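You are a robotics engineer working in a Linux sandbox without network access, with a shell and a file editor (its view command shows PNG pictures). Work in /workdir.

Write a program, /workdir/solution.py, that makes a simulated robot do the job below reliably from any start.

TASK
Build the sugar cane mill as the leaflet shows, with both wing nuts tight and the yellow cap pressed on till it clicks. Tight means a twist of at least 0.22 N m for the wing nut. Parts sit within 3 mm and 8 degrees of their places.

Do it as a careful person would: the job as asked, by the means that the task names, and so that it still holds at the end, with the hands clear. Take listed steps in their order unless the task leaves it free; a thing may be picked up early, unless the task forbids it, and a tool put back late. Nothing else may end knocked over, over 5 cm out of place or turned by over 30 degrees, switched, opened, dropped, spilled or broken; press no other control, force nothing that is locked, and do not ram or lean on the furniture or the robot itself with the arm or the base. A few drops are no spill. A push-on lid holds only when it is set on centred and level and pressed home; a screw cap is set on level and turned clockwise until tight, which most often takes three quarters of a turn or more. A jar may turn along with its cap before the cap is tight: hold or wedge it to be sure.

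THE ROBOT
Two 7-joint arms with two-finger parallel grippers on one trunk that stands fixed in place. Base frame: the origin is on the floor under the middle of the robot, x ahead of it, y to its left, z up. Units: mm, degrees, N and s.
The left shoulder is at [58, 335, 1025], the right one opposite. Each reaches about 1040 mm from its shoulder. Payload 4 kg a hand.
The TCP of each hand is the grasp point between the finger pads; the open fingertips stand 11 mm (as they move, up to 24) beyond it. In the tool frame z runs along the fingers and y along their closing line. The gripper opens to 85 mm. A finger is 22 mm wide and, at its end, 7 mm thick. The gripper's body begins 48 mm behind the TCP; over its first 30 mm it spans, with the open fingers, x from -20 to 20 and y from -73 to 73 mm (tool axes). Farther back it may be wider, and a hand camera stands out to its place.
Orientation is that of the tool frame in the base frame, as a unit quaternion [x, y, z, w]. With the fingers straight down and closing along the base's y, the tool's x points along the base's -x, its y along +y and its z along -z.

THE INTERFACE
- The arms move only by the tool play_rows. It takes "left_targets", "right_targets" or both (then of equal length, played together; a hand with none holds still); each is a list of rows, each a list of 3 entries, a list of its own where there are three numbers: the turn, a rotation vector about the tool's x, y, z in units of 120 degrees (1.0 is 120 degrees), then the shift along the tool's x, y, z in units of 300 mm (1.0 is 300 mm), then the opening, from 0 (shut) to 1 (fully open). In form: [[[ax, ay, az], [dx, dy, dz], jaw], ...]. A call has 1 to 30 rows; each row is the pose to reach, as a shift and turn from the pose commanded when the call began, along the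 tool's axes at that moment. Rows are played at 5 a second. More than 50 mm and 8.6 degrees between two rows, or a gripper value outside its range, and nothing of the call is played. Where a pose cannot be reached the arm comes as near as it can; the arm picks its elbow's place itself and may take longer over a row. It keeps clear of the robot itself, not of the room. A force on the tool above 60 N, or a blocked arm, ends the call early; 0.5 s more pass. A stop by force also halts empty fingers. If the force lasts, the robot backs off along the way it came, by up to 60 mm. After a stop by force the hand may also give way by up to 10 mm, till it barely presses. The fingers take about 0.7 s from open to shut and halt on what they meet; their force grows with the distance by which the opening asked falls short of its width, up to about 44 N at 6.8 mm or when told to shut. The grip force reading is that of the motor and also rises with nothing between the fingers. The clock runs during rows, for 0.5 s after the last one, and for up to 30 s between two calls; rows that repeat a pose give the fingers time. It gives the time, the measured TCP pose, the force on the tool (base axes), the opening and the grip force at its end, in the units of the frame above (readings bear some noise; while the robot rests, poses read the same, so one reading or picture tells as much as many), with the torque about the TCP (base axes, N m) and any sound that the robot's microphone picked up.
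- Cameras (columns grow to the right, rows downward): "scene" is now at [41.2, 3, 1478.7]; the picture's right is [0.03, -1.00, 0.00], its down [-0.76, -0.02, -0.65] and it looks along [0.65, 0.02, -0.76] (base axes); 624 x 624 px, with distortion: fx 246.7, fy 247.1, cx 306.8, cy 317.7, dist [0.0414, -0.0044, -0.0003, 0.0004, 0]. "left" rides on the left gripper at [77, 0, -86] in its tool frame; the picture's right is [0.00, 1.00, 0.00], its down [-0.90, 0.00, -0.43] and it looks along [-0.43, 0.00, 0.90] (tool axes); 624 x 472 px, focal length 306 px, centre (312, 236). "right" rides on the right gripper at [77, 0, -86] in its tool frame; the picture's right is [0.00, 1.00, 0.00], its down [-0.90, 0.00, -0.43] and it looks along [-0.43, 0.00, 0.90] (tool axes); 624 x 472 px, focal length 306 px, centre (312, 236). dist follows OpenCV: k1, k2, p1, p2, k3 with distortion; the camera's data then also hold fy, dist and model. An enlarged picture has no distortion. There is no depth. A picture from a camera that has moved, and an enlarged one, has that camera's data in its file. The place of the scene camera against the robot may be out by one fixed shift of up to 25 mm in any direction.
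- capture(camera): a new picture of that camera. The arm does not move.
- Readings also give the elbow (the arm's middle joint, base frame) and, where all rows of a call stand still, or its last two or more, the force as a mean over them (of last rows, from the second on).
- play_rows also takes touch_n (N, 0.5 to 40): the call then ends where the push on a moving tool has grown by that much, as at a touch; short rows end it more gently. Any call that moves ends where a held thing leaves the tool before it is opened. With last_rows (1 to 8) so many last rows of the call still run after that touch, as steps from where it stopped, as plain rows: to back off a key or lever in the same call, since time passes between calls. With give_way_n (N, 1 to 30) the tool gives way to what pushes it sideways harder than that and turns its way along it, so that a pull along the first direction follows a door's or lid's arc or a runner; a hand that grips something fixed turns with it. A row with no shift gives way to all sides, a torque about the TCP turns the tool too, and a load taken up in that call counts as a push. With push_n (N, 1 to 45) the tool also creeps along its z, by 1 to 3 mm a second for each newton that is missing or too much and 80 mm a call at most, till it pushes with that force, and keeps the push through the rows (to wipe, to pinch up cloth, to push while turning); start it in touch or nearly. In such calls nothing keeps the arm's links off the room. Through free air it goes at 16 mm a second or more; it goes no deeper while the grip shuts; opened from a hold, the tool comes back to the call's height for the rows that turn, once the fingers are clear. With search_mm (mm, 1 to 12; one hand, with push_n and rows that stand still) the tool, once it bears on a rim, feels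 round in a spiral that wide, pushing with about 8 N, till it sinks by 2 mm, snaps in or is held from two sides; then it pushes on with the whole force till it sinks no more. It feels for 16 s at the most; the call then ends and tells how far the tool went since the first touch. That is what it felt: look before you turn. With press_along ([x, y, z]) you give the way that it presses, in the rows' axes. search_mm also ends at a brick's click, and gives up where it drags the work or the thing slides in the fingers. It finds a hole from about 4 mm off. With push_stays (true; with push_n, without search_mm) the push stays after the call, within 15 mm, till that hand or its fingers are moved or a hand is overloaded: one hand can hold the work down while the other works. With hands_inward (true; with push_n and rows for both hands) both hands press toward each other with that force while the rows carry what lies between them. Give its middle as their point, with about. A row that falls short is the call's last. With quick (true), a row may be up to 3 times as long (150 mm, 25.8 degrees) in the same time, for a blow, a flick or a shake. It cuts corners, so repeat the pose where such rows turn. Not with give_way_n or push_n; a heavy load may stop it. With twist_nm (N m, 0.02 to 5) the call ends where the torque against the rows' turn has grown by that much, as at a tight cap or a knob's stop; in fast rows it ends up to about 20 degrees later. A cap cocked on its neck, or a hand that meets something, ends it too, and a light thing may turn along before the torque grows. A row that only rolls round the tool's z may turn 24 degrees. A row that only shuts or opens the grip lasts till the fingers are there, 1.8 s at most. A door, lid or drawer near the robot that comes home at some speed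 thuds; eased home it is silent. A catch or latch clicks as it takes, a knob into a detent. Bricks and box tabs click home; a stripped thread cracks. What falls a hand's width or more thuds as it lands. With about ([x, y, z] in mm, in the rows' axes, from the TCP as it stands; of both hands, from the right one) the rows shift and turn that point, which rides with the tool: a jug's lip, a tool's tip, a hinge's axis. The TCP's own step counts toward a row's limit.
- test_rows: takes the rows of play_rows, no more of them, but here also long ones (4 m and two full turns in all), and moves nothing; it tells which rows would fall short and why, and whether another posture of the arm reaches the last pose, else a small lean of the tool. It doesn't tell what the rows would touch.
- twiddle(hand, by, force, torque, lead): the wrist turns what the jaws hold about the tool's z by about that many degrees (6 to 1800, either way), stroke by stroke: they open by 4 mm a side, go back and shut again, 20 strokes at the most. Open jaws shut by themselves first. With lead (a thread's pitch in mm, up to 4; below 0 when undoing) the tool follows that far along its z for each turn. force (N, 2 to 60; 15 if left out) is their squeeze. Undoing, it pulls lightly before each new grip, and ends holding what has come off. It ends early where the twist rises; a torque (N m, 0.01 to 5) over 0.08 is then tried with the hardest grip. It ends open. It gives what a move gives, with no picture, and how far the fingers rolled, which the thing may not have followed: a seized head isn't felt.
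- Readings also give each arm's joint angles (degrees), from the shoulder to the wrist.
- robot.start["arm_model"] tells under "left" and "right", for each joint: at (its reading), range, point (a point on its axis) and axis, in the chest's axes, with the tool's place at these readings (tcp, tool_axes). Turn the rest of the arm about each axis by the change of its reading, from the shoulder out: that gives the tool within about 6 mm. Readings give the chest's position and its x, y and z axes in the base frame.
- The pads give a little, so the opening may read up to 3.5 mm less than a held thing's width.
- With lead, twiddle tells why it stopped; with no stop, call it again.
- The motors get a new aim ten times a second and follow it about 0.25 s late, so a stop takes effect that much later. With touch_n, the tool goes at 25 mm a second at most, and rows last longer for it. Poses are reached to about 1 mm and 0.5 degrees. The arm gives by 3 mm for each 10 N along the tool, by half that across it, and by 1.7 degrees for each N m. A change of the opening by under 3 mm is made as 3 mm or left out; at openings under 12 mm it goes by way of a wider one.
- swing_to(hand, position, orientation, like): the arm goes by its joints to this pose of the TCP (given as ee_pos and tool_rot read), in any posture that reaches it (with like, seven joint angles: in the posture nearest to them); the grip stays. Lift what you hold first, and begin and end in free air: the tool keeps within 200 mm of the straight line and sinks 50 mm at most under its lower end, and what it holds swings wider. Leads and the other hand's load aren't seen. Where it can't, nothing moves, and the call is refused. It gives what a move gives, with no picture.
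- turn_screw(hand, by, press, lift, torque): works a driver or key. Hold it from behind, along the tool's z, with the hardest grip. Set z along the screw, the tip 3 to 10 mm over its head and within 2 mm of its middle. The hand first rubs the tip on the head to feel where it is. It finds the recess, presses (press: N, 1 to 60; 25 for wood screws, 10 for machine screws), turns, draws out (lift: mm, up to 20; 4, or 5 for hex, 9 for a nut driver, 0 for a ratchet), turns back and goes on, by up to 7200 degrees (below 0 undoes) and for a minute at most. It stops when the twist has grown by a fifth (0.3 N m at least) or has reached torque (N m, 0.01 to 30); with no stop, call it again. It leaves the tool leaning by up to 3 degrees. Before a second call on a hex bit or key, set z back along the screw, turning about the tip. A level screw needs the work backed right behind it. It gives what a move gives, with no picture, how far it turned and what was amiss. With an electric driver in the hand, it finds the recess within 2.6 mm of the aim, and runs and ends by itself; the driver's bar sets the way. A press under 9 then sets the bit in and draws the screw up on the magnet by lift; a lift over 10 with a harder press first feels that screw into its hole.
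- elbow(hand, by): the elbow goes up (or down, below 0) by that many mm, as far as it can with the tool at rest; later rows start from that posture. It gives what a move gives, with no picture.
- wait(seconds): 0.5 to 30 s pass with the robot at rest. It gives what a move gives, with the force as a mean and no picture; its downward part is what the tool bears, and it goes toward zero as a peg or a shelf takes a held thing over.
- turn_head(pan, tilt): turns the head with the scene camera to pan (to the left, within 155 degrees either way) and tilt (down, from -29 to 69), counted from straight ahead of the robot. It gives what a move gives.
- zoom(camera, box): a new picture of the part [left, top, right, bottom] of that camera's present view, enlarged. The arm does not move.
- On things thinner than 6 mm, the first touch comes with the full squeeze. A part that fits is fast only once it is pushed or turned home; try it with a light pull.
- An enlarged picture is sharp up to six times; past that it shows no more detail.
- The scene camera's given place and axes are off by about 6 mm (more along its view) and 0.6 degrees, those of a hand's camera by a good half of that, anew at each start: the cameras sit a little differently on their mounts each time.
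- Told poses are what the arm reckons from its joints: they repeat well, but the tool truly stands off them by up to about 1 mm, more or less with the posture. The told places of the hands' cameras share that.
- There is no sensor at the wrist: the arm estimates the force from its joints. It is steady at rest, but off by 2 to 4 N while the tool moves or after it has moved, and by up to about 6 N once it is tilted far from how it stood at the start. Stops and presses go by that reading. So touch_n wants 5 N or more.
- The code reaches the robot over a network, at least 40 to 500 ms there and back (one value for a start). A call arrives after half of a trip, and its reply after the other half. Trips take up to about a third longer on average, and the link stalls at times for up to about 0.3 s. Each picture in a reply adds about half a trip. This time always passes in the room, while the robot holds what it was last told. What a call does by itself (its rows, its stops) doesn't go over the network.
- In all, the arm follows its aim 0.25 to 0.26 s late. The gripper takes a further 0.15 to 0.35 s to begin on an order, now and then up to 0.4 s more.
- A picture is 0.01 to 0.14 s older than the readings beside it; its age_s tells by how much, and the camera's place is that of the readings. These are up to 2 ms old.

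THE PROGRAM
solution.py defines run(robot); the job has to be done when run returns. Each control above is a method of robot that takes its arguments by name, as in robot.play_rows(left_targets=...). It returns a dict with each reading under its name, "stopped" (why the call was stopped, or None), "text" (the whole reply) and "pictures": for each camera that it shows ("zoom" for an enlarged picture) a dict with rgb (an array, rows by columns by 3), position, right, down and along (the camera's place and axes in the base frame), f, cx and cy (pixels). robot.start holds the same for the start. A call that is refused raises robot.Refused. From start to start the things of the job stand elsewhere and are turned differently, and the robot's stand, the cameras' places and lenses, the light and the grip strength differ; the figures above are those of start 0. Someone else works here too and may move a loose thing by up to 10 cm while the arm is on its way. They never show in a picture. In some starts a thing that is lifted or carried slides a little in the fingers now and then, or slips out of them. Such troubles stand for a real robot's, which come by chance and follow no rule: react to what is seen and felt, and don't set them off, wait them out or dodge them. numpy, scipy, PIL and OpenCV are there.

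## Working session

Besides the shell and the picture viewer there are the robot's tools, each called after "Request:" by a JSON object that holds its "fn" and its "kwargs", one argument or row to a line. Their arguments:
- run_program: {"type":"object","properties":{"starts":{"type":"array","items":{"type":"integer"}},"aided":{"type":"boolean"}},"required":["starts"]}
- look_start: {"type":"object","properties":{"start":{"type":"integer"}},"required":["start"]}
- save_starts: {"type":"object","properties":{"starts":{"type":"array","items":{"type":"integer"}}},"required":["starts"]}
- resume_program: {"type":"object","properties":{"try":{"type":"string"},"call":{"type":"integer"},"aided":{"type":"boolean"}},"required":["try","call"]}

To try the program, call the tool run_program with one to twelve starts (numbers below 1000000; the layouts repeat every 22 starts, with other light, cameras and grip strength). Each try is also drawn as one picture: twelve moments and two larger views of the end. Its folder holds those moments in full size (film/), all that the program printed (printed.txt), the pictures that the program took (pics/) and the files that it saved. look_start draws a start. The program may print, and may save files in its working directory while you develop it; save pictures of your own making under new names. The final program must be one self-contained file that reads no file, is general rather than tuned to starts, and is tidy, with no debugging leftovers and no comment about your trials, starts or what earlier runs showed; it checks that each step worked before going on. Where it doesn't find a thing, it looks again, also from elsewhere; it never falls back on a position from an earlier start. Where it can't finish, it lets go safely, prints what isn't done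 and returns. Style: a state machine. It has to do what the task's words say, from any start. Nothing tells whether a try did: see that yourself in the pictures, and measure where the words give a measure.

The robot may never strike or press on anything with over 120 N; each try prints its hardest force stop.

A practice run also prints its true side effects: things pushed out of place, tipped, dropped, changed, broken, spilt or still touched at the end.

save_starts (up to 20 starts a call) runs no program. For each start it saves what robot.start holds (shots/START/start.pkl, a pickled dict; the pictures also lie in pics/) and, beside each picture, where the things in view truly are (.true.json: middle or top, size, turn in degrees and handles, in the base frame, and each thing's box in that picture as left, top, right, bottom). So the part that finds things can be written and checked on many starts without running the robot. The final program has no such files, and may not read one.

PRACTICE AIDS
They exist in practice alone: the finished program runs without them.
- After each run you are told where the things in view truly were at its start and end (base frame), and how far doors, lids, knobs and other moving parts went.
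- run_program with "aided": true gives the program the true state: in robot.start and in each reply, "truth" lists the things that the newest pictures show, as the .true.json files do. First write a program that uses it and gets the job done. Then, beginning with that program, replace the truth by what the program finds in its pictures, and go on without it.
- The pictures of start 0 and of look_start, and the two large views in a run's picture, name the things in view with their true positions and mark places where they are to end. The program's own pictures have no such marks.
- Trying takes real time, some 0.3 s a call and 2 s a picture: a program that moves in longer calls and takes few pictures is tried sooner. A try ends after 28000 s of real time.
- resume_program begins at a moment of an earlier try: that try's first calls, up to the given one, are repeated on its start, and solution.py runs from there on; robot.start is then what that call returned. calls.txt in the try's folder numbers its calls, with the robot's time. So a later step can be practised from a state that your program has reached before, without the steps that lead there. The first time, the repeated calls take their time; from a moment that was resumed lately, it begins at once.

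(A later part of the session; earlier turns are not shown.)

View /tmp/a.png

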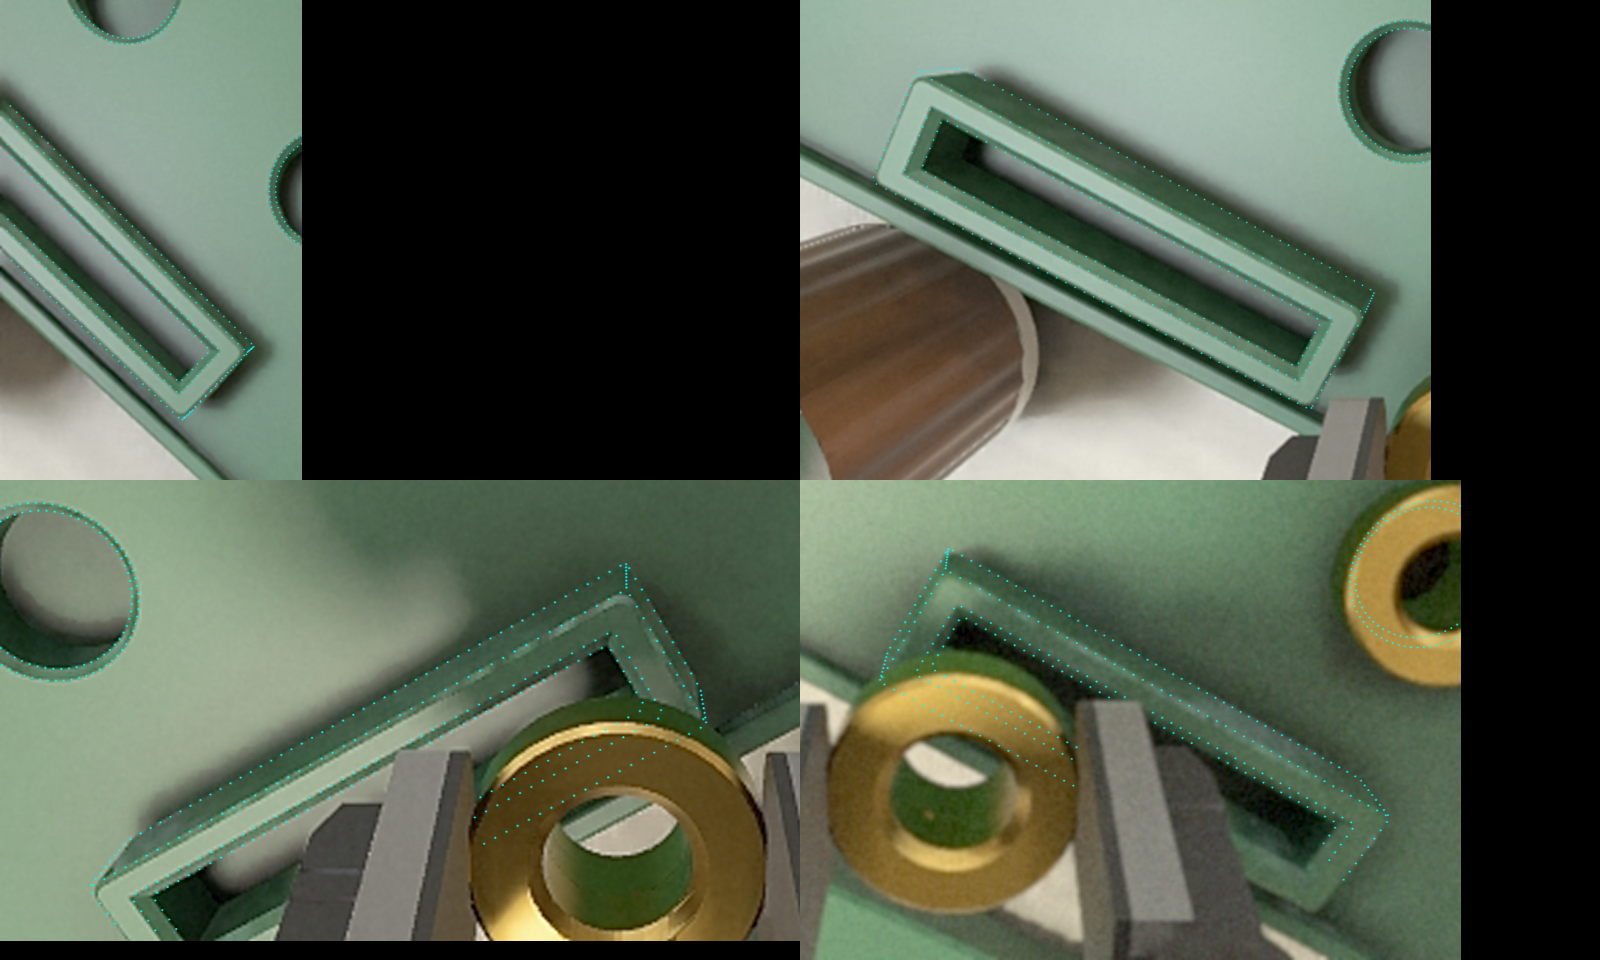

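```bash
cd /workdir && ls && wc -l src/*.py && cat src/a_geom.py src/b_models.py
```

```text
build.py
c1.py
c2.py
cal.pkl
cal.py
dev.py
e1.py
e2.py
e3.py
ed.py
ins.py
leaf.pkl
lg.py
m1.py
m2.py
m3.py
m4.py
m5.py
m6.py
m7.py
m8.py
o1.py
o1.txt
o2.txt
ortho.py
p1.py
p2.py
pfit.py
pics
pmodels.py
q1.py
q2.py
r5.py
runs
s1.py
s2.py
s3.py
s4.py
s5.py
s6.py
s7.py
sheet.py
shots
solution.py
src
start0
sv.py
t1.py
t2.py
v
   263 src/a_geom.py
   260 src/b_models.py
   222 src/c_vision.py
   105 src/d_colour.py
   287 src/e_motion.py
   150 src/f_bench.py
   220 src/g_plan.py
   565 src/h_job.py
    50 src/lib0.py
    77 src/lib1.py
    51 src/x_collect.py
    74 src/z_dev.py
  2324 total
"""Builds the table-top sugar cane mill of the leaflet with two arms.

Every part has a small CAD model.  Parts are found by colour, measured by fitting the
models' edges to pictures, and put in place under force control.  Units: mm, degrees, N.
"""
import functools
import itertools
import math

import cv2
import numpy as np
from scipy.ndimage import gaussian_filter1d
from scipy.optimize import least_squares
from scipy.spatial import ConvexHull
from scipy.spatial.transform import Rotation

# ------------------------------------------------------------------ poses

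UP = np.array([0.0, 0.0, 1.0])


def unit(v):
    return v / np.linalg.norm(v, axis=-1, keepdims=True)


def wrap(angle, period=360.0):
    return (angle + period / 2) % period - period / 2


def pose(position=(0, 0, 0), rotation=None):
    T = np.eye(4)
    T[:3, 3] = position
    if rotation is not None:
        T[:3, :3] = rotation
    return T


def shift(x=0.0, y=0.0, z=0.0):
    return pose((x, y, z))


def turn(axis, angle):
    i, j = {"x": (1, 2), "y": (2, 0), "z": (0, 1)}[axis]
    T = np.eye(4)
    T[i, i] = T[j, j] = np.cos(np.radians(angle))
    T[j, i] = np.sin(np.radians(angle))
    T[i, j] = -T[j, i]
    return T


def inv(T):
    return pose(-T[:3, :3].T @ T[:3, 3], T[:3, :3].T)


def apply(T, points):
    return np.asarray(points, float) @ T[:3, :3].T + T[:3, 3]


def from_twist(twist):
    """The pose of [shift in mm, rotation vector in degrees]."""
    return pose(twist[:3], Rotation.from_rotvec(twist[3:], degrees=True).as_matrix())


def to_twist(T):
    return np.r_[T[:3, 3], Rotation.from_matrix(T[:3, :3]).as_rotvec(degrees=True)]


def yaw_of(T):
    return np.degrees(np.arctan2(T[1, 0] - T[0, 1], T[0, 0] + T[1, 1]))


def lean_of(T):
    return np.degrees(np.arccos(np.clip(T[2, 2], -1, 1)))


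def bearing(v):
    return np.degrees(np.arctan2(v[1], v[0]))


def apart(A, B):
    """The distance and the angle between two poses."""
    twist = to_twist(inv(A) @ B)
    return np.linalg.norm(twist[:3]), np.linalg.norm(twist[3:])


def swivel(T, point, angle):
    """The pose turned about the vertical through a point."""
    return pose(point) @ turn("z", angle) @ pose(-np.asarray(point)) @ T


def between(A, B, share):
    return A @ from_twist(share * to_twist(inv(A) @ B))


def hand_pose(position, heading=0.0, tilt=0.0, roll=0.0):
    """Fingers down, the camera on the side of `heading`, the fingers leaning that way by `tilt`."""
    return pose(position) @ turn("z", heading) @ turn("y", -tilt) @ turn("x", 180 + roll)


# ------------------------------------------------------------------ shapes

def circle(radius, count=40):
    a = np.linspace(0, 2 * np.pi, count, endpoint=False)
    return radius * np.c_[np.cos(a), np.sin(a)]


def rectangle(x0, x1, y0, y1):
    return np.array([[x0, y0], [x1, y0], [x1, y1], [x0, y1]], float)


def square(half):
    return rectangle(-half, half, -half, half)


def rounded(half_x, half_y, radius):
    a = np.radians(np.linspace(0, 90, 5))
    arc = np.c_[half_x - radius + radius * np.cos(a), half_y - radius + radius * np.sin(a)]
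    half = np.r_[arc, arc[::-1] * [-1, 1]]
    return np.r_[half, -half]


def inset(polygon, by):
    """An anticlockwise polygon with its sides moved inward."""
    along = unit(np.roll(polygon, -1, 0) - polygon)
    after = np.c_[-along[:, 1], along[:, 0]]
    before = np.roll(after, 1, 0)
    return polygon + by * (before + after) / (1 + np.sum(before * after, 1))[:, None]


def at_height(polygon, z):
    return np.c_[polygon, np.full(len(polygon), float(z))]


def corners(x0, x1, y0, y1, z0, z1):
    return np.array(list(itertools.product((x0, x1), (y0, y1), (z0, z1))), float)


class Solid:
    """A convex body."""

    def __init__(self, points, colour=None):
        hull = ConvexHull(points)
        self.colour, self.volume = colour, hull.volume
        self.points, self.triangles = hull.points[hull.vertices], hull.points[hull.simplices]
        self.planes = np.unique(hull.equations.round(5), axis=0)
        shares = np.abs(np.linalg.det(self.triangles - self.points[0]))
        self.centre = np.average((self.triangles.sum(1) + self.points[0]) / 4, 0, shares)
        self.radius = np.linalg.norm(self.points - self.centre, axis=1).max()

    def skin(self, pitch):
        """Points all over the surface, about `pitch` apart."""
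        found = [self.points]
        for triangle in self.triangles:
            count = int(np.linalg.norm(triangle - np.roll(triangle, 1, 0), axis=1).max() / pitch) + 1
            i, j = np.nonzero(np.add.outer(np.arange(count + 1), np.arange(count + 1)) <= count)
            found.append(np.c_[i, j, count - i - j] @ triangle / count)
        found = np.vstack(found)
        return found[np.unique(np.rint(found / pitch), axis=0, return_index=True)[1]]

    def chord(self, eye, points, grow=0.0):
        """The length of each line of sight that runs inside the body."""
        rays, towards = points - eye, self.centre - eye
        lengths, chords = np.linalg.norm(rays, axis=1), np.zeros(len(points))
        near = (rays @ towards) ** 2 > (towards @ towards - (self.radius + 1) ** 2) * lengths ** 2
        if near.any():
            slope = rays[near] @ self.planes[:, :3].T
            t = (grow - self.planes[:, :3] @ eye - self.planes[:, 3]) / np.where(np.abs(slope) < 1e-9, 1e-9, slope)
            enters = np.where(slope <= -1e-9, t, 0).max(1)
            leaves = np.minimum(np.where(slope > -1e-9, t, 1).min(1), 1)
            chords[near] = np.maximum(leaves - np.maximum(enters, 0), 0) * lengths[near]
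        return chords


class Shape:
    """Convex bodies, the points of their sharp edges, and round surfaces, whose outline moves with the eye."""

    def __init__(self, pitch, colour=None):
        self.pitch, self.colour = pitch, colour
        self.solids, self.rounds = [], []
        self.points, self.tangents, self.sunk = np.zeros((0, 3)), np.zeros((0, 3)), np.zeros(0)

    def _add(self, points, tangents, sunk):
        self.points = np.r_[self.points, points]
        self.tangents = np.r_[self.tangents, tangents]
        self.sunk = np.r_[self.sunk, np.broadcast_to(sunk, len(points))]

    def line(self, a, b, sunk=0.0):
        a, b = np.asarray(a, float), np.asarray(b, float)
        count = int(round(np.linalg.norm(b - a) / self.pitch))
        if count:
            share = (np.arange(count)[:, None] + 0.5) / count
            self._add(a + share * (b - a), np.tile(unit(b - a), (count, 1)), sunk)

    def loop(self, points, sunk=0.0):
        for a, b in zip(points, np.roll(points, -1, 0)):
            self.line(a, b, sunk)

    def ring(self, radius, z, place=np.eye(4), sunk=0.0):
        """A circular edge; `sunk` is its depth inside a body that has no hole of its own."""
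        way = circle(1.0, max(24, int(2 * np.pi * radius / self.pitch)))
        self._add(apply(place, at_height(radius * way, z)),
                  at_height(way[:, ::-1] * [-1, 1], 0) @ place[:3, :3].T, sunk)

    def lathe(self, profile, x=0.0, y=0.0, rings=None):
        """A convex turned body from (radius, z) pairs; `rings` picks the sharp ones."""
        self.block(np.vstack([at_height(circle(r) + [x, y], z) for r, z in profile]))
        for k in range(len(profile)) if rings is None else rings:
            self.ring(*profile[k], shift(x, y))
        for (r0, z0), (r1, z1) in zip(profile, profile[1:]):
            count = int((z1 - z0) / self.pitch) if z1 - z0 > 2 else 0
            for share in (np.arange(count) + 0.5) / max(count, 1):
                self.rounds.append((x, y, z0 + share * (z1 - z0), r0 + share * (r1 - r0), (r1 - r0) / (z1 - z0)))

    def prism(self, polygon, z0, z1, below=0.0, above=0.0, place=np.eye(4), pieces=None):
        """An upright polygon with chamfered rims; `pieces` are its convex parts if it is not convex."""
        def layers(outline):
            steps = [(below, z0)] + [(0, z0 + below)] * (below > 0) + [(0, z1 - above)] * (above > 0) + [(above, z1)]
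            return [apply(place, at_height(inset(outline, by), z)) for by, z in steps]

        for layer in layers(polygon):
            self.loop(layer)
        for corner in polygon:
            self.line(*apply(place, [[*corner, z0 + below], [*corner, z1 - above]]))
        for piece in [polygon] if pieces is None else pieces:
            self.block(np.vstack(layers(piece)))

    def block(self, points):
        """A body that hides and collides, but whose edges are not looked for."""
        self.solids.append(Solid(points, self.colour))

    def include(self, other, place, span):
        """Takes in another upright shape, with those of its edges that lie within `span` of the z axis."""
        points = apply(place, other.points)
        near = np.hypot(points[:, 0], points[:, 1]) < span
        self._add(points[near], other.tangents[near] @ place[:3, :3].T, other.sunk[near])
        rounds = [(*apply(place, centre), radius, slope) for *centre, radius, slope in other.rounds]
        self.rounds += [(x, y, z, radius, slope) for x, y, z, radius, slope in rounds if np.hypot(x, y) + radius < span]
        self.solids += [Solid(apply(place, solid.points), solid.colour) for solid in other.solids]

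    def hull_points(self):
        return np.vstack([solid.points for solid in self.solids])

    def skin(self, pitch):
        return np.vstack([solid.skin(pitch) for solid in self.solids])

    def edges_from(self, eye):
        """The edge points and their tangents that an eye (in the shape's frame) sees."""
        points, tangents, sunk = [self.points], [self.tangents], [self.sunk]
        if self.rounds:
            x, y, z, r, slope = np.array(self.rounds).T
            towards = np.arctan2(eye[1] - y, eye[0] - x)
            cosine = (r + slope * (eye[2] - z)) / np.maximum(np.hypot(eye[0] - x, eye[1] - y), 1e-6)
            seen = np.abs(cosine) < 0.97
            for side in (-1, 1):
                a = towards + side * np.arccos(np.clip(cosine, -1, 1))
                points.append(np.c_[x + r * np.cos(a), y + r * np.sin(a), z][seen])
                tangents.append(unit(np.c_[slope * np.cos(a), slope * np.sin(a), np.ones_like(a)])[seen])
                sunk.append(np.zeros(seen.sum()))
        points, tangents, sunk = np.vstack(points), np.vstack(tangents), np.concatenate(sunk)
        free = np.ones(len(points), bool)
        for solid in self.solids:
            free[free] = solid.chord(eye, points[free], -0.05) < 0.25 + 1.7 * sunk[free]
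        return points[free], tangents[free]


# ------------------------------------------------------------------ the gripper

FULL_OPENING = 85.0
CAMERA_MOUNT = pose((77.3, 0.0, -86.6), np.array([[0, 1, 0], [-0.9026, 0, -0.4305], [-0.4305, 0, 0.9026]]).T)


def fingertip(opening):
    """How far the fingertips stand beyond the TCP; they swing on a parallelogram."""
    return np.sqrt(57.5 ** 2 - (opening / 2 - 5.7) ** 2) - 33.0


def pad_shape(opening):
    """The finger pads, whose edges show the hand's camera where it sits."""
    shape, tip = Shape(0.7), fingertip(opening)
    a = np.radians([0, 30, 60, 90])
    corner = np.c_[6.5 + 4.5 * np.cos(a), tip - 4.5 + 4.5 * np.sin(a)]
    outline = np.r_[[[11, tip - 37.6]], corner, corner[::-1] * [-1, 1], [[-11, tip - 37.6]]]
    for side in (-1, 1):
        face, seam, back = (np.insert(outline, 1, side * (opening / 2 + y), axis=1) for y in (0.1, 1.7, 6.8))
        shape.loop(face)
        for a, b in ((back[0], back[1]), (seam[0], seam[1]), (seam[0], seam[-1]), (face[0], back[0]), (face[3], back[3])):
            shape.line(a, b)
        shape.block(np.r_[face, back])
        shape.block(corners(-7.5, 7.5, side * (opening / 2 + 1.6), side * (opening / 2 + 25), tip - 70, tip - 36.6))
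        shape.block(corners(-19.5, 19.5, side * (opening / 2 - 3), side * (opening / 2 + 25), tip - 70, tip - 50))
    return shape


@functools.lru_cache(maxsize=None)
def finger_shape(opening):
    shape, half, tip = Shape(1.0), opening / 2, fingertip(opening)
    for side in (-1, 1):
        for boxes in ([(x, half, half + 6.7, tip - 38, tip - back) for x, back in ((6.5, 0), (9.7, 1.3), (11, 4.5))],
                      [(7.5, half + 5, half + 13.5, tip - 40, tip - 6.5)],
                      [(13.5, half + 1, half + 32, tip - 58, tip - 46), (9, half + 6, half + 14, tip - 34, tip - 33)],
                      [(19.5, half + 0.5, half + 15, tip - 52, tip - 37), (19.5, 6, 20, -85, -75)],
                      [(13.5, half + 18, half + 32, tip - 58, tip - 44), (13.5, 50, 68, -88, -74)]):
            shape.block(np.vstack([corners(-x, x, side * y0, side * y1, z0, z1) for x, y0, y1, z0, z1 in boxes]))
    return shape


def wrist_shape():
    """The palm, the cameras and the last links of the arm."""
    shape = Shape(1.0)
    shape.block(np.r_[corners(-20, 20, -24, 24, -52, -48), at_height(circle(40, 12), -90), at_height(circle(44, 12), -150)])
    shape.block(corners(-58, -28, -22, 22, -128, -72))
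    shape.block(np.r_[corners(62, 102, -17, 17, -118, -72), corners(35, 36, -6, 6, -125, -105)])
    shape.block(corners(0, 92, -50, 50, -195, -142))
    shape.block(np.r_[at_height(circle(46, 12), -150), at_height(circle(58, 12), -360)])
    return shape


WRIST = wrist_shape()
PALM = Shape(1.0)
PALM.solids = WRIST.solids[:1]
WRIST_SKIN = np.vstack([solid.skin(pitch) for solid, pitch in zip(WRIST.solids, (10, 12, 10, 18, 25))])


@functools.lru_cache(maxsize=None)
def hand_skin(opening):
    fingers = finger_shape(opening).solids
    return np.vstack([WRIST_SKIN] + [solid.skin(pitch) for solid, pitch in zip(fingers, (4, 6, 9, 9, 10) * 2)])


# ------------------------------------------------------------------ the kit
# The mill's frame: the origin is the middle hole of the deck, x points to the back, y to the left.

DECK, USUAL_DECK = 40.0, 760.0
SHAFTS = (0.0, 54.0, -54.0)
POSTS = (116.0, -116.0)
SLOT = (-41.0, 27.0)
BEAM_SEAT, BEAM_TOP, STUD_TOP, PITCH = 80.0, 96.0, 105.0, 1.25
HOLDER_HOLES, HOLDER_SLOT = (-97.3, -22.6, 52.0), shift(110, 0, 4) @ turn("z", 90)


def base_shape():
    shape = Shape(1.0, "green")
    shape.block(corners(-60.2, 60.2, -143, 143, -DECK, 0))
    shape.block(corners(-58, 58, -168, 168, -DECK, -DECK + 9))
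    shape.block(corners(-84, -60, -85, -55, -3, 0))
    for y in SHAFTS:
        shape.ring(11.5, 0, shift(0, y))
        shape.ring(10.3, -1.2, shift(0, y), sunk=1.2)
    for y in POSTS:
        shape.pitch, shape.colour = 2.5, "green"
        shape.lathe([(10, 0), (10, BEAM_SEAT - 0.5), (9.5, BEAM_SEAT)], 0, y, rings=[0, 2])
        shape.pitch, shape.colour = 1.0, None
        shape.lathe([(4, BEAM_SEAT), (4, STUD_TOP - 1), (3, STUD_TOP)], 0, y)
    shape.pitch, shape.colour = 2.5, "green"
    shape.prism(rectangle(-9.7, 9.7, -38.15, 38.15) + SLOT, 0, 10)
    shape.loop(at_height(rectangle(-6.1, 6.1, -34.15, 34.15) + SLOT, 10))
    shape.loop(at_height(rectangle(-4.5, 4.5, -32.6, 32.6) + SLOT, 8.5), sunk=1.5)
    shape.pitch = 9.0
    for rim in ((57.2, 60.2, -140, 140), (-57.2, 57.2, 140, 143), (-57.2, 57.2, -143, -140), (-60.2, -57.2, -55, 140),
                (-60.2, -57.2, -140, -85), (-84, -57.2, -58, -55), (-84, -57.2, -85, -82)):
        shape.prism(rectangle(*rim), 0, 5.3)
    return shape


def bush_shape():
    shape = Shape(0.7, "brass")
    shape.lathe([(9.3, 0), (10, 0.7), (10, 10)], rings=[0, 1])
    shape.lathe([(14.3, 10), (15, 10.7), (15, 18.3), (14.3, 19)])
    shape.ring(8.85, 19)
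    shape.ring(7.35, 17.5, sunk=1.5)
    shape.ring(7.35, 0)
    return shape


def roller_shape(square_top, pin=0.0):
    shape = Shape(1.0)
    shape.lathe([(5.2, 0), (7, 1.8), (7, 15.6)], rings=[0, 1])
    shape.pitch = 2.0
    shape.lathe([(24.6, 15.6), (25, 16), (25, 21.6)], rings=[1, 2])
    shape.lathe([(25, 80.6), (25, 86.2), (24.6, 86.6)])
    shape.colour = "wood"
    shape.lathe([(25, 21.6), (25, 80.6)], rings=[])
    shape.pitch, shape.colour = 0.7, None
    shape.lathe([(7, 86.6), (7, 101.35), (5.65, 102.7)])
    shape.prism(square(4.65), 102.7, square_top, above=1.35)
    if pin:
        shape.lathe([(3.3, square_top), (3.3, square_top + pin - 1), (2.3, square_top + pin)])
    return shape


def guide_shape():
    shape = Shape(1.5)
    outline = np.array([[-31, 0], [31, 0], [32, 1.4], [32, 62.1], [26, 70], [-26, 70], [-32, 62.1], [-32, 1.4]])
    shape.prism(outline, -4, 4, 0.7, 0.7, place=turn("x", 90))
    for side in (-1, 1):
        shape.ring(17.4, side * 4, shift(z=42) @ turn("x", 90))
        shape.ring(15.9, side * 2.5, shift(z=42) @ turn("x", 90), sunk=1.5)
    return shape


def beam_shape():
    shape = Shape(3.0, "green")
    shape.prism(rounded(136, 21, 11), 0, 16, 1.2, 1.2)
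    shape.pitch = 1.0
    for x in SHAFTS + POSTS:
        for z in (0, 16):
            shape.ring(7.6 if x in SHAFTS else 4.7, z, shift(x))
    return shape


def nut_shape():
    shape = Shape(0.6, "brass")
    shape.lathe([(8.35, 0), (9, 0.65), (9, 11.35), (8.35, 12)])
    shape.ring(4.35, 12)
    shape.ring(4.35, 0)
    wing = np.array([[6, 2.9], [15, 5], [20, 12], [19.5, 18], [16, 20], [6, 12.2]])
    for angle in (0, 180):
        shape.prism(wing, -2.05, 2.05, 0.65, 0.65, place=turn("z", angle) @ turn("x", 90))
    return shape


def gear_shape():
    shape = Shape(0.9, "red")
    tooth = np.array([[21.95, -4.1], [26.8, -3.1], [30.4, -1.6], [30.4, 1.6], [26.8, 3.1], [21.95, 4.1]])
    spins = [turn("z", 30 * k)[:2, :2].T for k in range(12)]
    rooted = tooth - np.outer([2, 0, 0, 0, 0, 2], [1, 0])
    core = np.vstack([tooth[[0, -1]] @ spin for spin in spins])
    shape.prism(np.vstack([tooth @ spin for spin in spins]), 0, 10, 0.8, 0.8,
                pieces=[rooted @ spin for spin in spins] + [core])
    shape.lathe([(13, 10), (13, 21.3), (12.3, 22)])
    shape.pitch = 0.3
    shape.loop(at_height(square(5.1), 22))
    shape.loop(at_height(square(6.2), 0))
    return shape


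def crank_shape():
    shape = Shape(0.9, "black")
    shape.lathe([(12.3, 0), (13, 0.7), (13, 15.3), (12.3, 16)])
    shape.loop(at_height(square(5.15), 16))
    shape.loop(at_height(square(6.5), 0))
    shape.pitch = 1.8
    shape.prism(np.array([[10.5, -7.5], [94, -7.5], [98, -3.5], [98, 3.5], [94, 7.5], [10.5, 7.5]]), 4, 12, 0.7, 0.7)
    shape.colour = "wood"
    shape.lathe([(7.5, 12), (11, 55), (9.1, 69), (8.1, 70)], 88, 0, rings=[0, 3])
    shape.colour = None
    shape.block(np.vstack([at_height(circle(7, 6) + [88, 0], z) for z in (0, 4)]))
    return shape


def cap_shape():
    shape = Shape(0.7, "brass")
    shape.lathe([(11.3, 0), (12, 0.7), (12, 10), (12, 14), (9, 17)])
    shape.ring(5.2, 0)
    shape.ring(3.7, 1.5, sunk=1.5)
    return shape


def holder_shape():
    shape = Shape(3.0, "wood")
    shape.prism(rounded(125, 42, 4.6), 0, 22, above=1.0)
    shape.pitch = 1.0
    for x in HOLDER_HOLES:
        shape.ring(7.8, 22, shift(x))
    return shape


def leaflet_shape():
    shape = Shape(6.0)
    leaning = shift(z=3.7) @ turn("z", -90) @ turn("x", 60)
    shape.loop(apply(leaning, at_height(rectangle(-210, 210, 0, 300), 0)))
    for low in range(0, 300, 30):
        shape.block(apply(leaning, corners(-210, 210, low, low + 30, -3, 0)))
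    return shape


def resting_poses(shape, period):
    """The ways in which a shape can lie on the level z = 0, the upright one first."""
    hull = Solid(shape.hull_points())
    centre = np.average([solid.centre for solid in shape.solids], 0, [solid.volume for solid in shape.solids])
    found = {0: np.eye(4)}
    for *normal, offset in hull.planes:
        normal = np.array(normal)
        foot = centre - (normal @ centre + offset) * normal
        rim = hull.planes[hull.planes[:, :3] @ normal < 0.9999]
        slack = -(rim[:, :3] @ foot + rim[:, 3]) / np.linalg.norm(np.cross(rim[:, :3], normal), axis=1).clip(1e-6)
        lean = np.degrees(np.arccos(np.clip(-normal[2], -1, 1)))
        side = bearing(normal) if period and 3 < lean < 177 else 0.0
        if slack.min() > (0.06 if period else 0.04) * np.linalg.norm(centre - foot) and lean > 3:
            key = round(lean / 12), round(side % (period or 360) / 20) % round((period or 360) / 20)
            found.setdefault(key, shift(z=-offset) @ turn("y", lean) @ turn("z", -side))
    return list(found.values())


class Kind:
    """A kind of thing.  It repeats every `period` degrees about its z (0: round), its outline every `outline`."""

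    def __init__(self, name, count, shape, colour, period, outline=None, may_fall=True):
        self.name, self.count, self.shape, self.colour, self.period = name, count, shape, colour, period
        self.outline = period if outline is None else outline
        self.rests = resting_poses(shape, self.outline) if may_fall else [np.eye(4)]
        self.hull = Solid(shape.hull_points())
        low, high = self.hull.points.min(0), self.hull.points.max(0)
        self.middle, self.radius, self.height = (low + high) / 2, np.linalg.norm(high - low) / 2, high[2]
        self.patch = 0.1 * sum(solid.volume for solid in shape.solids if solid.colour == colour) ** (2 / 3) + 60

    def skin(self):
        return self.shape.skin(6.0)


BASE = Kind("base", 1, base_shape(), "green", 360, may_fall=False)
BUSH = Kind("bush", 3, bush_shape(), "brass", 0)
LONG_ROLLER = Kind("long roller", 1, roller_shape(142.2, 10), "wood", 90, 0)
SHORT_ROLLER = Kind("short roller", 2, roller_shape(124), "wood", 90, 0)
GUIDE = Kind("cane guide", 1, guide_shape(), None, 180)
BEAM = Kind("top beam", 1, beam_shape(), "green", 180)
NUT = Kind("wing nut", 2, nut_shape(), "brass", 180)
GEAR = Kind("gear", 3, gear_shape(), "red", 90, 30)
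CRANK = Kind("crank", 1, crank_shape(), "black", 360)
CAP = Kind("cap", 1, cap_shape(), "brass", 0)
HOLDER = Kind("holder", 1, holder_shape(), "wood", 360, 180, may_fall=False)
LEAFLET = Kind("leaflet", 1, leaflet_shape(), None, 360, may_fall=False)
```

```bash
cd /workdir && cat src/c_vision.py src/d_colour.py
```

```text
# ------------------------------------------------------------------ pictures and edge fits

class View:
    """A picture with its camera.  `mount` corrects the told place of the camera, in the camera's frame."""

    def __init__(self, picture, mount=np.eye(4)):
        self.rgb = np.ascontiguousarray(picture["rgb"], np.uint8)
        axes = np.array([picture["right"], picture["down"], picture["along"]], float).T
        self.told = pose(picture["position"], Rotation.from_matrix(axes).as_matrix())
        self.pose = self.told @ mount
        self.focal = np.array([picture["f"], picture.get("fy", picture["f"])], float)
        self.centre = np.array([picture["cx"], picture["cy"]], float) - 0.5
        self.distortion = None if picture.get("dist") is None else np.array(picture["dist"], float)
        self.size = np.array(self.rgb.shape[1::-1])
        self.log = np.log(self.rgb.astype(np.float32) + 24)
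        self.blockers, self.tool = [], None
        self._maps = None

    @property
    def pixels(self):
        return np.stack(np.meshgrid(*map(np.arange, self.size)), -1)

    @property
    def eye(self):
        return self.pose[:3, 3]

    def project(self, points):
        local = (np.asarray(points, float) - self.eye) @ self.pose[:3, :3]
        xy = local[..., :2] / np.maximum(local[..., 2:], 1.0)
        if self.distortion is not None:
            r2 = np.minimum(np.sum(xy ** 2, -1, keepdims=True), 4.0)
            xy = xy * (1 + self.distortion[0] * r2 + self.distortion[1] * r2 ** 2)
        return xy * self.focal + self.centre

    def ground(self, pixels, z):
        """Where the rays of these pixels meet the level z."""
        xy = straight = (np.asarray(pixels, float) - self.centre) / self.focal
        if self.distortion is not None:
            for _ in range(6):
                r2 = np.sum(xy ** 2, -1, keepdims=True)
                xy = straight / (1 + self.distortion[0] * r2 + self.distortion[1] * r2 ** 2)
        rays = np.concatenate([xy, np.ones_like(xy[..., :1])], -1) @ self.pose[:3, :3].T
        return self.eye + rays * (z - self.eye[2]) / np.minimum(rays[..., 2:], -1e-3)

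    def shows(self, pixels, border=3):
        return np.all((pixels >= border) & (pixels <= self.size - 1 - border), -1)

    def scale(self, point):
        """Pixels per mm at that point."""
        return self.focal[0] / max((point - self.eye) @ self.pose[:3, 2], 1.0)

    def unhidden(self, points, others=()):
        free = np.ones(len(points), bool)
        for shape, place in list(self.blockers) + list(others):
            back = inv(place)
            eye, local = apply(back, self.eye), apply(back, points)
            for solid in shape.solids:
                free[free] = solid.chord(eye, local[free], 0.4) < 1.2
        return free

    def edges(self, shape, place, others=(), most=900):
        """The visible edge points of a placed shape, in the shape's frame."""
        points, tangents = shape.edges_from(apply(inv(place), self.eye))
        keep = np.flatnonzero(self.shows(self.project(apply(place, points))))
        keep = keep[self.unhidden(apply(place, points[keep]), others)]
        if len(keep) > most:
            keep = keep[np.linspace(0, len(keep) - 1, most).astype(int)]
        return points[keep], tangents[keep]

    def noise(self):
        return self.edge_maps()[1]

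    def edge_maps(self):
        """For a weak and a strong threshold and for 8 directions: the distance to the nearest edge."""
        if self._maps is None:
            smooth = cv2.GaussianBlur(self.log, (0, 0), 1.0)
            gx = cv2.Sobel(smooth, cv2.CV_32F, 1, 0, scale=1 / 8)
            gy = cv2.Sobel(smooth, cv2.CV_32F, 0, 1, scale=1 / 8)
            xx, xy, yy = (gx * gx).mean(2), (gx * gy).mean(2), (gy * gy).mean(2)
            angle = 0.5 * np.arctan2(2 * xy, xx - yy)
            strength = np.sqrt(0.5 * (xx + yy + np.hypot(xx - yy, 2 * xy)))
            floor = max(float(np.percentile(strength, 35)), 0.0025)
            gain = 100 * np.minimum(strength / floor, 300)
            thin = cv2.Canny((gain * np.cos(angle)).astype(np.int16), (gain * np.sin(angle)).astype(np.int16),
                             300, 300, L2gradient=True) > 0
            maps = np.empty((2, 8) + thin.shape, np.float32)
            for way in range(8):
                aligned = thin & (np.abs(wrap(np.degrees(angle) - 22.5 * way, 180)) < 22.5)
                for level, least in enumerate((3, 9)):
                    gaps = np.uint8(~(aligned & (strength > least * floor)))
                    maps[level, way] = cv2.distanceTransform(gaps, cv2.DIST_L2, 3)
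            self._maps = maps, floor
        return self._maps

    def normals(self, points, tangents):
        pixels = self.project(points)
        along = self.project(points + 0.1 * tangents) - pixels
        along /= np.maximum(np.linalg.norm(along, axis=-1, keepdims=True), 1e-9)
        return pixels, along[..., ::-1] * [1, -1]

    def steps_across(self, pixels, normals, reach):
        """The edges on each normal within `reach` pixels: their offsets, and weights from 0 to 1."""
        span = np.arange(-reach - 3, reach + 4, dtype=np.float32)
        profile = 0
        for side in (-1.5, 0.0, 1.5):
            middle = pixels + side * normals[:, ::-1] * [1, -1]
            grid = (middle[:, None] + span[None, :, None] * normals[:, None]).astype(np.float32)
            profile = profile + cv2.remap(self.log, grid, None, cv2.INTER_CUBIC, borderMode=cv2.BORDER_REPLICATE)
        slope = np.sqrt(np.mean(gaussian_filter1d(profile / 3, 0.9, axis=1, order=1) ** 2, 2))
        left, mid, right = slope[:, 2:-4], slope[:, 3:-3], slope[:, 4:-2]
        offsets = span[3:-3] + np.clip(0.5 * (right - left) / np.maximum(2 * mid - left - right, 1e-9), -1, 1)
        weights = mid ** 2 / (mid ** 2 + (3.5 * self.noise()) ** 2)
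        return offsets, np.where((mid > left) & (mid >= right), weights, 0)


class Fit:
    """A fitted pose; `score` is the share of the model's visible edges that the pictures bear out."""

    def __init__(self, place, score, count):
        self.pose, self.score, self.count = place, score, count

    @property
    def evidence(self):
        """Ranks different shapes: edges that are there count for a fit, and missing ones against it."""
        return (self.score - 0.45) * self.count


def moved(place, frame, twist):
    return frame @ from_twist(twist) @ inv(frame) @ place


def search(views, shape, place, spread, frame=None, others=(), keep=1):
    """A wide search round `place`: `spread` bounds the six shifts and turns in `frame`.  Gives the best poses."""
    frame = pose(place[:3, 3]) if frame is None else frame
    spread = np.array(spread, float)
    data = []
    for view in views:
        points, tangents = view.edges(shape, place, others, 260)
        if len(points):
            local = inv(frame) @ place
            data.append((view, apply(local, points), tangents @ local[:3, :3].T, view.scale(frame[:3, 3])))
    if not data:
        return [place]

    def scores(twists, blur):
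        spin = frame[:3, :3] @ Rotation.from_rotvec(twists[:, 3:], degrees=True).as_matrix()
        total = 0
        for view, points, tangents, scale in data:
            world = points @ spin.transpose(0, 2, 1) + apply(frame, twists[:, :3])[:, None]
            pixels, normals = view.normals(world, tangents @ spin.transpose(0, 2, 1))
            way = np.rint(np.arctan2(normals[..., 1], normals[..., 0]) * 8 / np.pi).astype(int) % 8
            u, v = np.moveaxis(np.clip(np.rint(pixels).astype(int), 0, view.size - 1), -1, 0)
            gaps = view.edge_maps()[0][:, way, v, u] / max(blur * scale, 1.0)
            total = total + np.sum(np.mean(1 / (1 + gaps ** 2), 0) * view.shows(pixels, 0), 1)
        return total

    random = np.random.default_rng(0)
    radius = np.median(np.linalg.norm(data[0][1], axis=1))
    per_mm = np.r_[np.ones(3), np.full(3, 57.3 / radius)]
    twists = random.uniform(-1, 1, (2500, 6)) * spread
    twists[0] = 0
    blur = np.clip(np.max(spread / per_mm) / 5, 0.5, 3.0)
    for _ in range(5):
        seeds = []
        for twist in twists[np.argsort(-scores(twists, blur))[:200]]:
            if len(seeds) < 10 and all(np.max(np.abs(twist - seed) / per_mm) > 0.7 * blur for seed in seeds):
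                seeds.append(twist)
        jitter = random.normal(size=(len(seeds), 60, 6)) * np.minimum(0.7 * blur * per_mm, spread / 2)
        jitter[:, 0] = 0
        twists = np.clip((np.array(seeds)[:, None] + jitter).reshape(-1, 6), -spread, spread)
        blur = max(0.65 * blur, 0.25)
    return [moved(place, frame, seed) for seed in seeds[:keep]]


def refine(views, shape, place, sigma, frame=None, others=(), prior=None, reach=0.8):
    """Pulls the shape's edges onto the nearest edges of the pictures; `sigma` ties it to the pose `prior`."""
    prior = place if prior is None else prior
    frame = pose(prior[:3, 3]) if frame is None else frame
    stiffness = np.diag(1 / np.maximum(sigma, 1e-3) ** 2)
    twist = to_twist(inv(frame) @ place @ inv(prior) @ frame)
    support = np.zeros(0)
    for width in (reach, reach / 2, reach / 4, 0.0):
        place = moved(prior, frame, twist)
        found = []
        for view in views:
            points, tangents = view.edges(shape, place, others)
            if len(points) < 5:
                continue
            pixels, normals = view.normals(apply(place, points), tangents @ place[:3, :3].T)
            scale = view.scale(apply(place, points).mean(0))
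            blur = max(width * scale, 0.1 * scale, 0.8)
            offsets, weights = view.steps_across(pixels, normals, int(3 * blur) + 2)
            slopes = np.stack([
                np.sum((view.project(apply(moved(prior, frame, twist + 0.01 * d), points)) - pixels) * normals, 1) / 0.01
                for d in np.eye(6)], 1)
            found.append((offsets, weights, slopes, blur, scale))
        if not found:
            return Fit(place, 0.0, 0)
        step = np.zeros(6)
        for _ in range(5):
            lhs, rhs, support = stiffness.copy(), -stiffness @ twist, []
            for offsets, weights, slopes, blur, scale in found:
                miss = offsets - (slopes @ step)[:, None]
                likely = weights * np.exp(-0.5 * (miss / blur) ** 2)
                best = np.arange(len(miss)), likely.argmax(1)
                trust = likely[best] * min(1.0, 40 / len(miss)) / (0.5 * blur) ** 2
                lhs += slopes.T @ (slopes * trust[:, None])
                rhs += slopes.T @ (trust * offsets[best])
                support.append((weights * np.exp(-0.5 * (miss / max(1.2, 0.2 * scale)) ** 2)).max(1))
            step = np.linalg.solve(lhs, rhs)
        twist, support = twist + step, np.concatenate(support)
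    return Fit(moved(prior, frame, twist), float(support.mean()), len(support))


def locate(views, shape, place, spread, frame=None, others=()):
    """The pose within about `spread` of `place` that fits the pictures best."""
    frame = pose(place[:3, 3]) if frame is None else frame
    seeds = search(views, shape, place, spread, frame, others, keep=3)
    fits = [refine(views, shape, seed, spread, frame, others, place) for seed in seeds]
    return max(fits, key=lambda fit: fit.score)


# ------------------------------------------------------------------ colours and outlines

COLOURS = ("green", "red", "black", "wood", "brass")
PLAIN = len(COLOURS) + 1
UNSEEN = 0.45


def ramp(value, low, high):
    return np.clip((value - low) / (high - low), 0, 1)


def colour_maps(view, background):
    """For each colour, how much each pixel has it; the `background` pixels are mostly the neutral table."""
    light = np.log(cv2.GaussianBlur(view.rgb.astype(np.float32), (0, 0), 0.7) + 6)
    neutral = np.median(light[background if background.sum() > 500 else np.ones_like(background)], 0)
    red, green, blue = np.moveaxis(light - neutral, -1, 0)
    warm, yellow = red - green, green - blue
    maps = {"green": ramp(-warm, 0.1, 0.24) * ramp(yellow, -0.08, 0.0),
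            "red": ramp(warm, 0.3, 0.55) * ramp(warm - 2.5 * yellow, 0.1, 0.35),
            "brass": ramp(yellow, 0.22, 0.42) * ramp(yellow - 1.5 * warm, -0.02, 0.16) * ramp(warm, -0.1, -0.02),
            "black": ramp(-red, 0.4, 0.75) * ramp(-yellow, -0.1, -0.03) * ramp(-np.abs(warm), -0.22, -0.14)}
    maps["wood"] = ramp(warm, 0.1, 0.21) * ramp(yellow, 0.04, 0.12) * (1 - maps["brass"]) * (1 - maps["red"])
    return {colour: np.float32(values) for colour, values in maps.items()}


def paint(view, shape, place, canvas=None, origin=0):
    """Draws a placed shape, each body with the number of its colour."""
    canvas = np.zeros(view.size[::-1], np.uint8) if canvas is None else canvas
    bodies = [(apply(place, solid.points), solid.colour) for solid in shape.solids]
    for points, colour in sorted(bodies, key=lambda body: -np.linalg.norm(body[0].mean(0) - view.eye)):
        if np.max((points - view.eye) @ view.pose[:3, 2]) > 10:
            outline = cv2.convexHull(np.int32(16 * np.clip(view.project(points) - origin, -8000, 8000)))
            cv2.fillConvexPoly(canvas, outline, COLOURS.index(colour) + 1 if colour else PLAIN, shift=4)
    return canvas


def widened(mask, pixels):
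    size = 2 * max(1, int(round(pixels))) + 1
    return cv2.dilate(np.uint8(mask), cv2.getStructuringElement(cv2.MORPH_ELLIPSE, (size, size))) > 0


def window(image, low, high):
    """A part of a colour map, which may reach over its border."""
    size = tuple(int(n) for n in high - low)
    return cv2.warpAffine(image, np.c_[np.eye(2), -low], size, flags=cv2.INTER_NEAREST, borderValue=UNSEEN)


def slide(view, maps, kind, place, reach):
    """Slides the kind's coloured outline over the maps by up to `reach` mm: the best match (0 to 1) and its pose."""
    middle = apply(place, kind.middle)
    scale = view.scale(middle)
    pixels = view.project(apply(place, kind.hull.points))
    fringe, steps = max(2.0, 3 * scale), int(reach * scale) + 1
    low, high = np.int32(pixels.min(0) - fringe - 2), np.int32(pixels.max(0) + fringe + 3)
    if np.max(high - low) > 3 * view.size[0]:
        return 0.0, place
    labels = paint(view, kind.shape, place, np.zeros((high - low)[::-1], np.uint8), low)
    response, total = 0.0, 0.0
    for number, colour in enumerate(COLOURS, 1):
        inside = labels == number
        if inside.any():
            outside = widened(inside, fringe) & ~inside
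            template = inside / inside.sum() - 0.8 * outside / outside.sum()
            part = window(maps[colour], low - steps, high + steps)
            response = response + np.sqrt(inside.sum()) * cv2.matchTemplate(part, np.float32(template), cv2.TM_CCORR)
            total += np.sqrt(inside.sum())
    if not total:
        return 0.0, place
    _, best, _, at = cv2.minMaxLoc(response)
    there = view.ground(view.project(middle) + np.array(at) - steps, middle[2])
    return best / total, pose(there - middle) @ place


def spun(kind, place, angle):
    """The pose turned about the vertical through the thing's middle."""
    return swivel(place, apply(place, kind.middle), angle)


def match(view, maps, kind, rest, pixel, level, reach):
    """The best matches of a kind that rests so on that level, near a pixel: one for each way round that it may lie."""
    middle = apply(rest, kind.middle)
    place = pose(view.ground(pixel, level + middle[2]) - middle) @ rest
    upright = abs(rest[2, 2]) > 0.99
    period = kind.outline if upright else 360
    step = min(30.0, 900 / kind.radius, period / 3 or 1)

    def best_of(place, angles, reach):
        return max((slide(view, maps, kind, spun(kind, place, angle), reach) for angle in angles), key=lambda m: m[0])

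    best = best_of(place, np.arange(0, period or 1, step), reach)
    while period and best[0] > 0.2 and step * kind.radius > 100:
        step /= 2
        best = best_of(best[1], (-step, 0, step), 8)
    others = [180] if not upright else np.arange(period, kind.period, period) if period else []
    return [best] + [best_of(best[1], [angle], reach) for angle in others]


def blobs(view, values, level, least):
    """The patches of a colour map with at least that area in square mm: their middle pixels and areas, largest first."""
    _, _, stats, middles = cv2.connectedComponentsWithStats(np.uint8(values > 0.5))
    found = [(pixel, area / view.scale(view.ground(pixel, level)) ** 2)
             for pixel, area in zip(middles[1:], stats[1:, cv2.CC_STAT_AREA]) if area >= 12]
    return sorted((blob for blob in found if blob[1] >= least), key=lambda blob: -blob[1])
```

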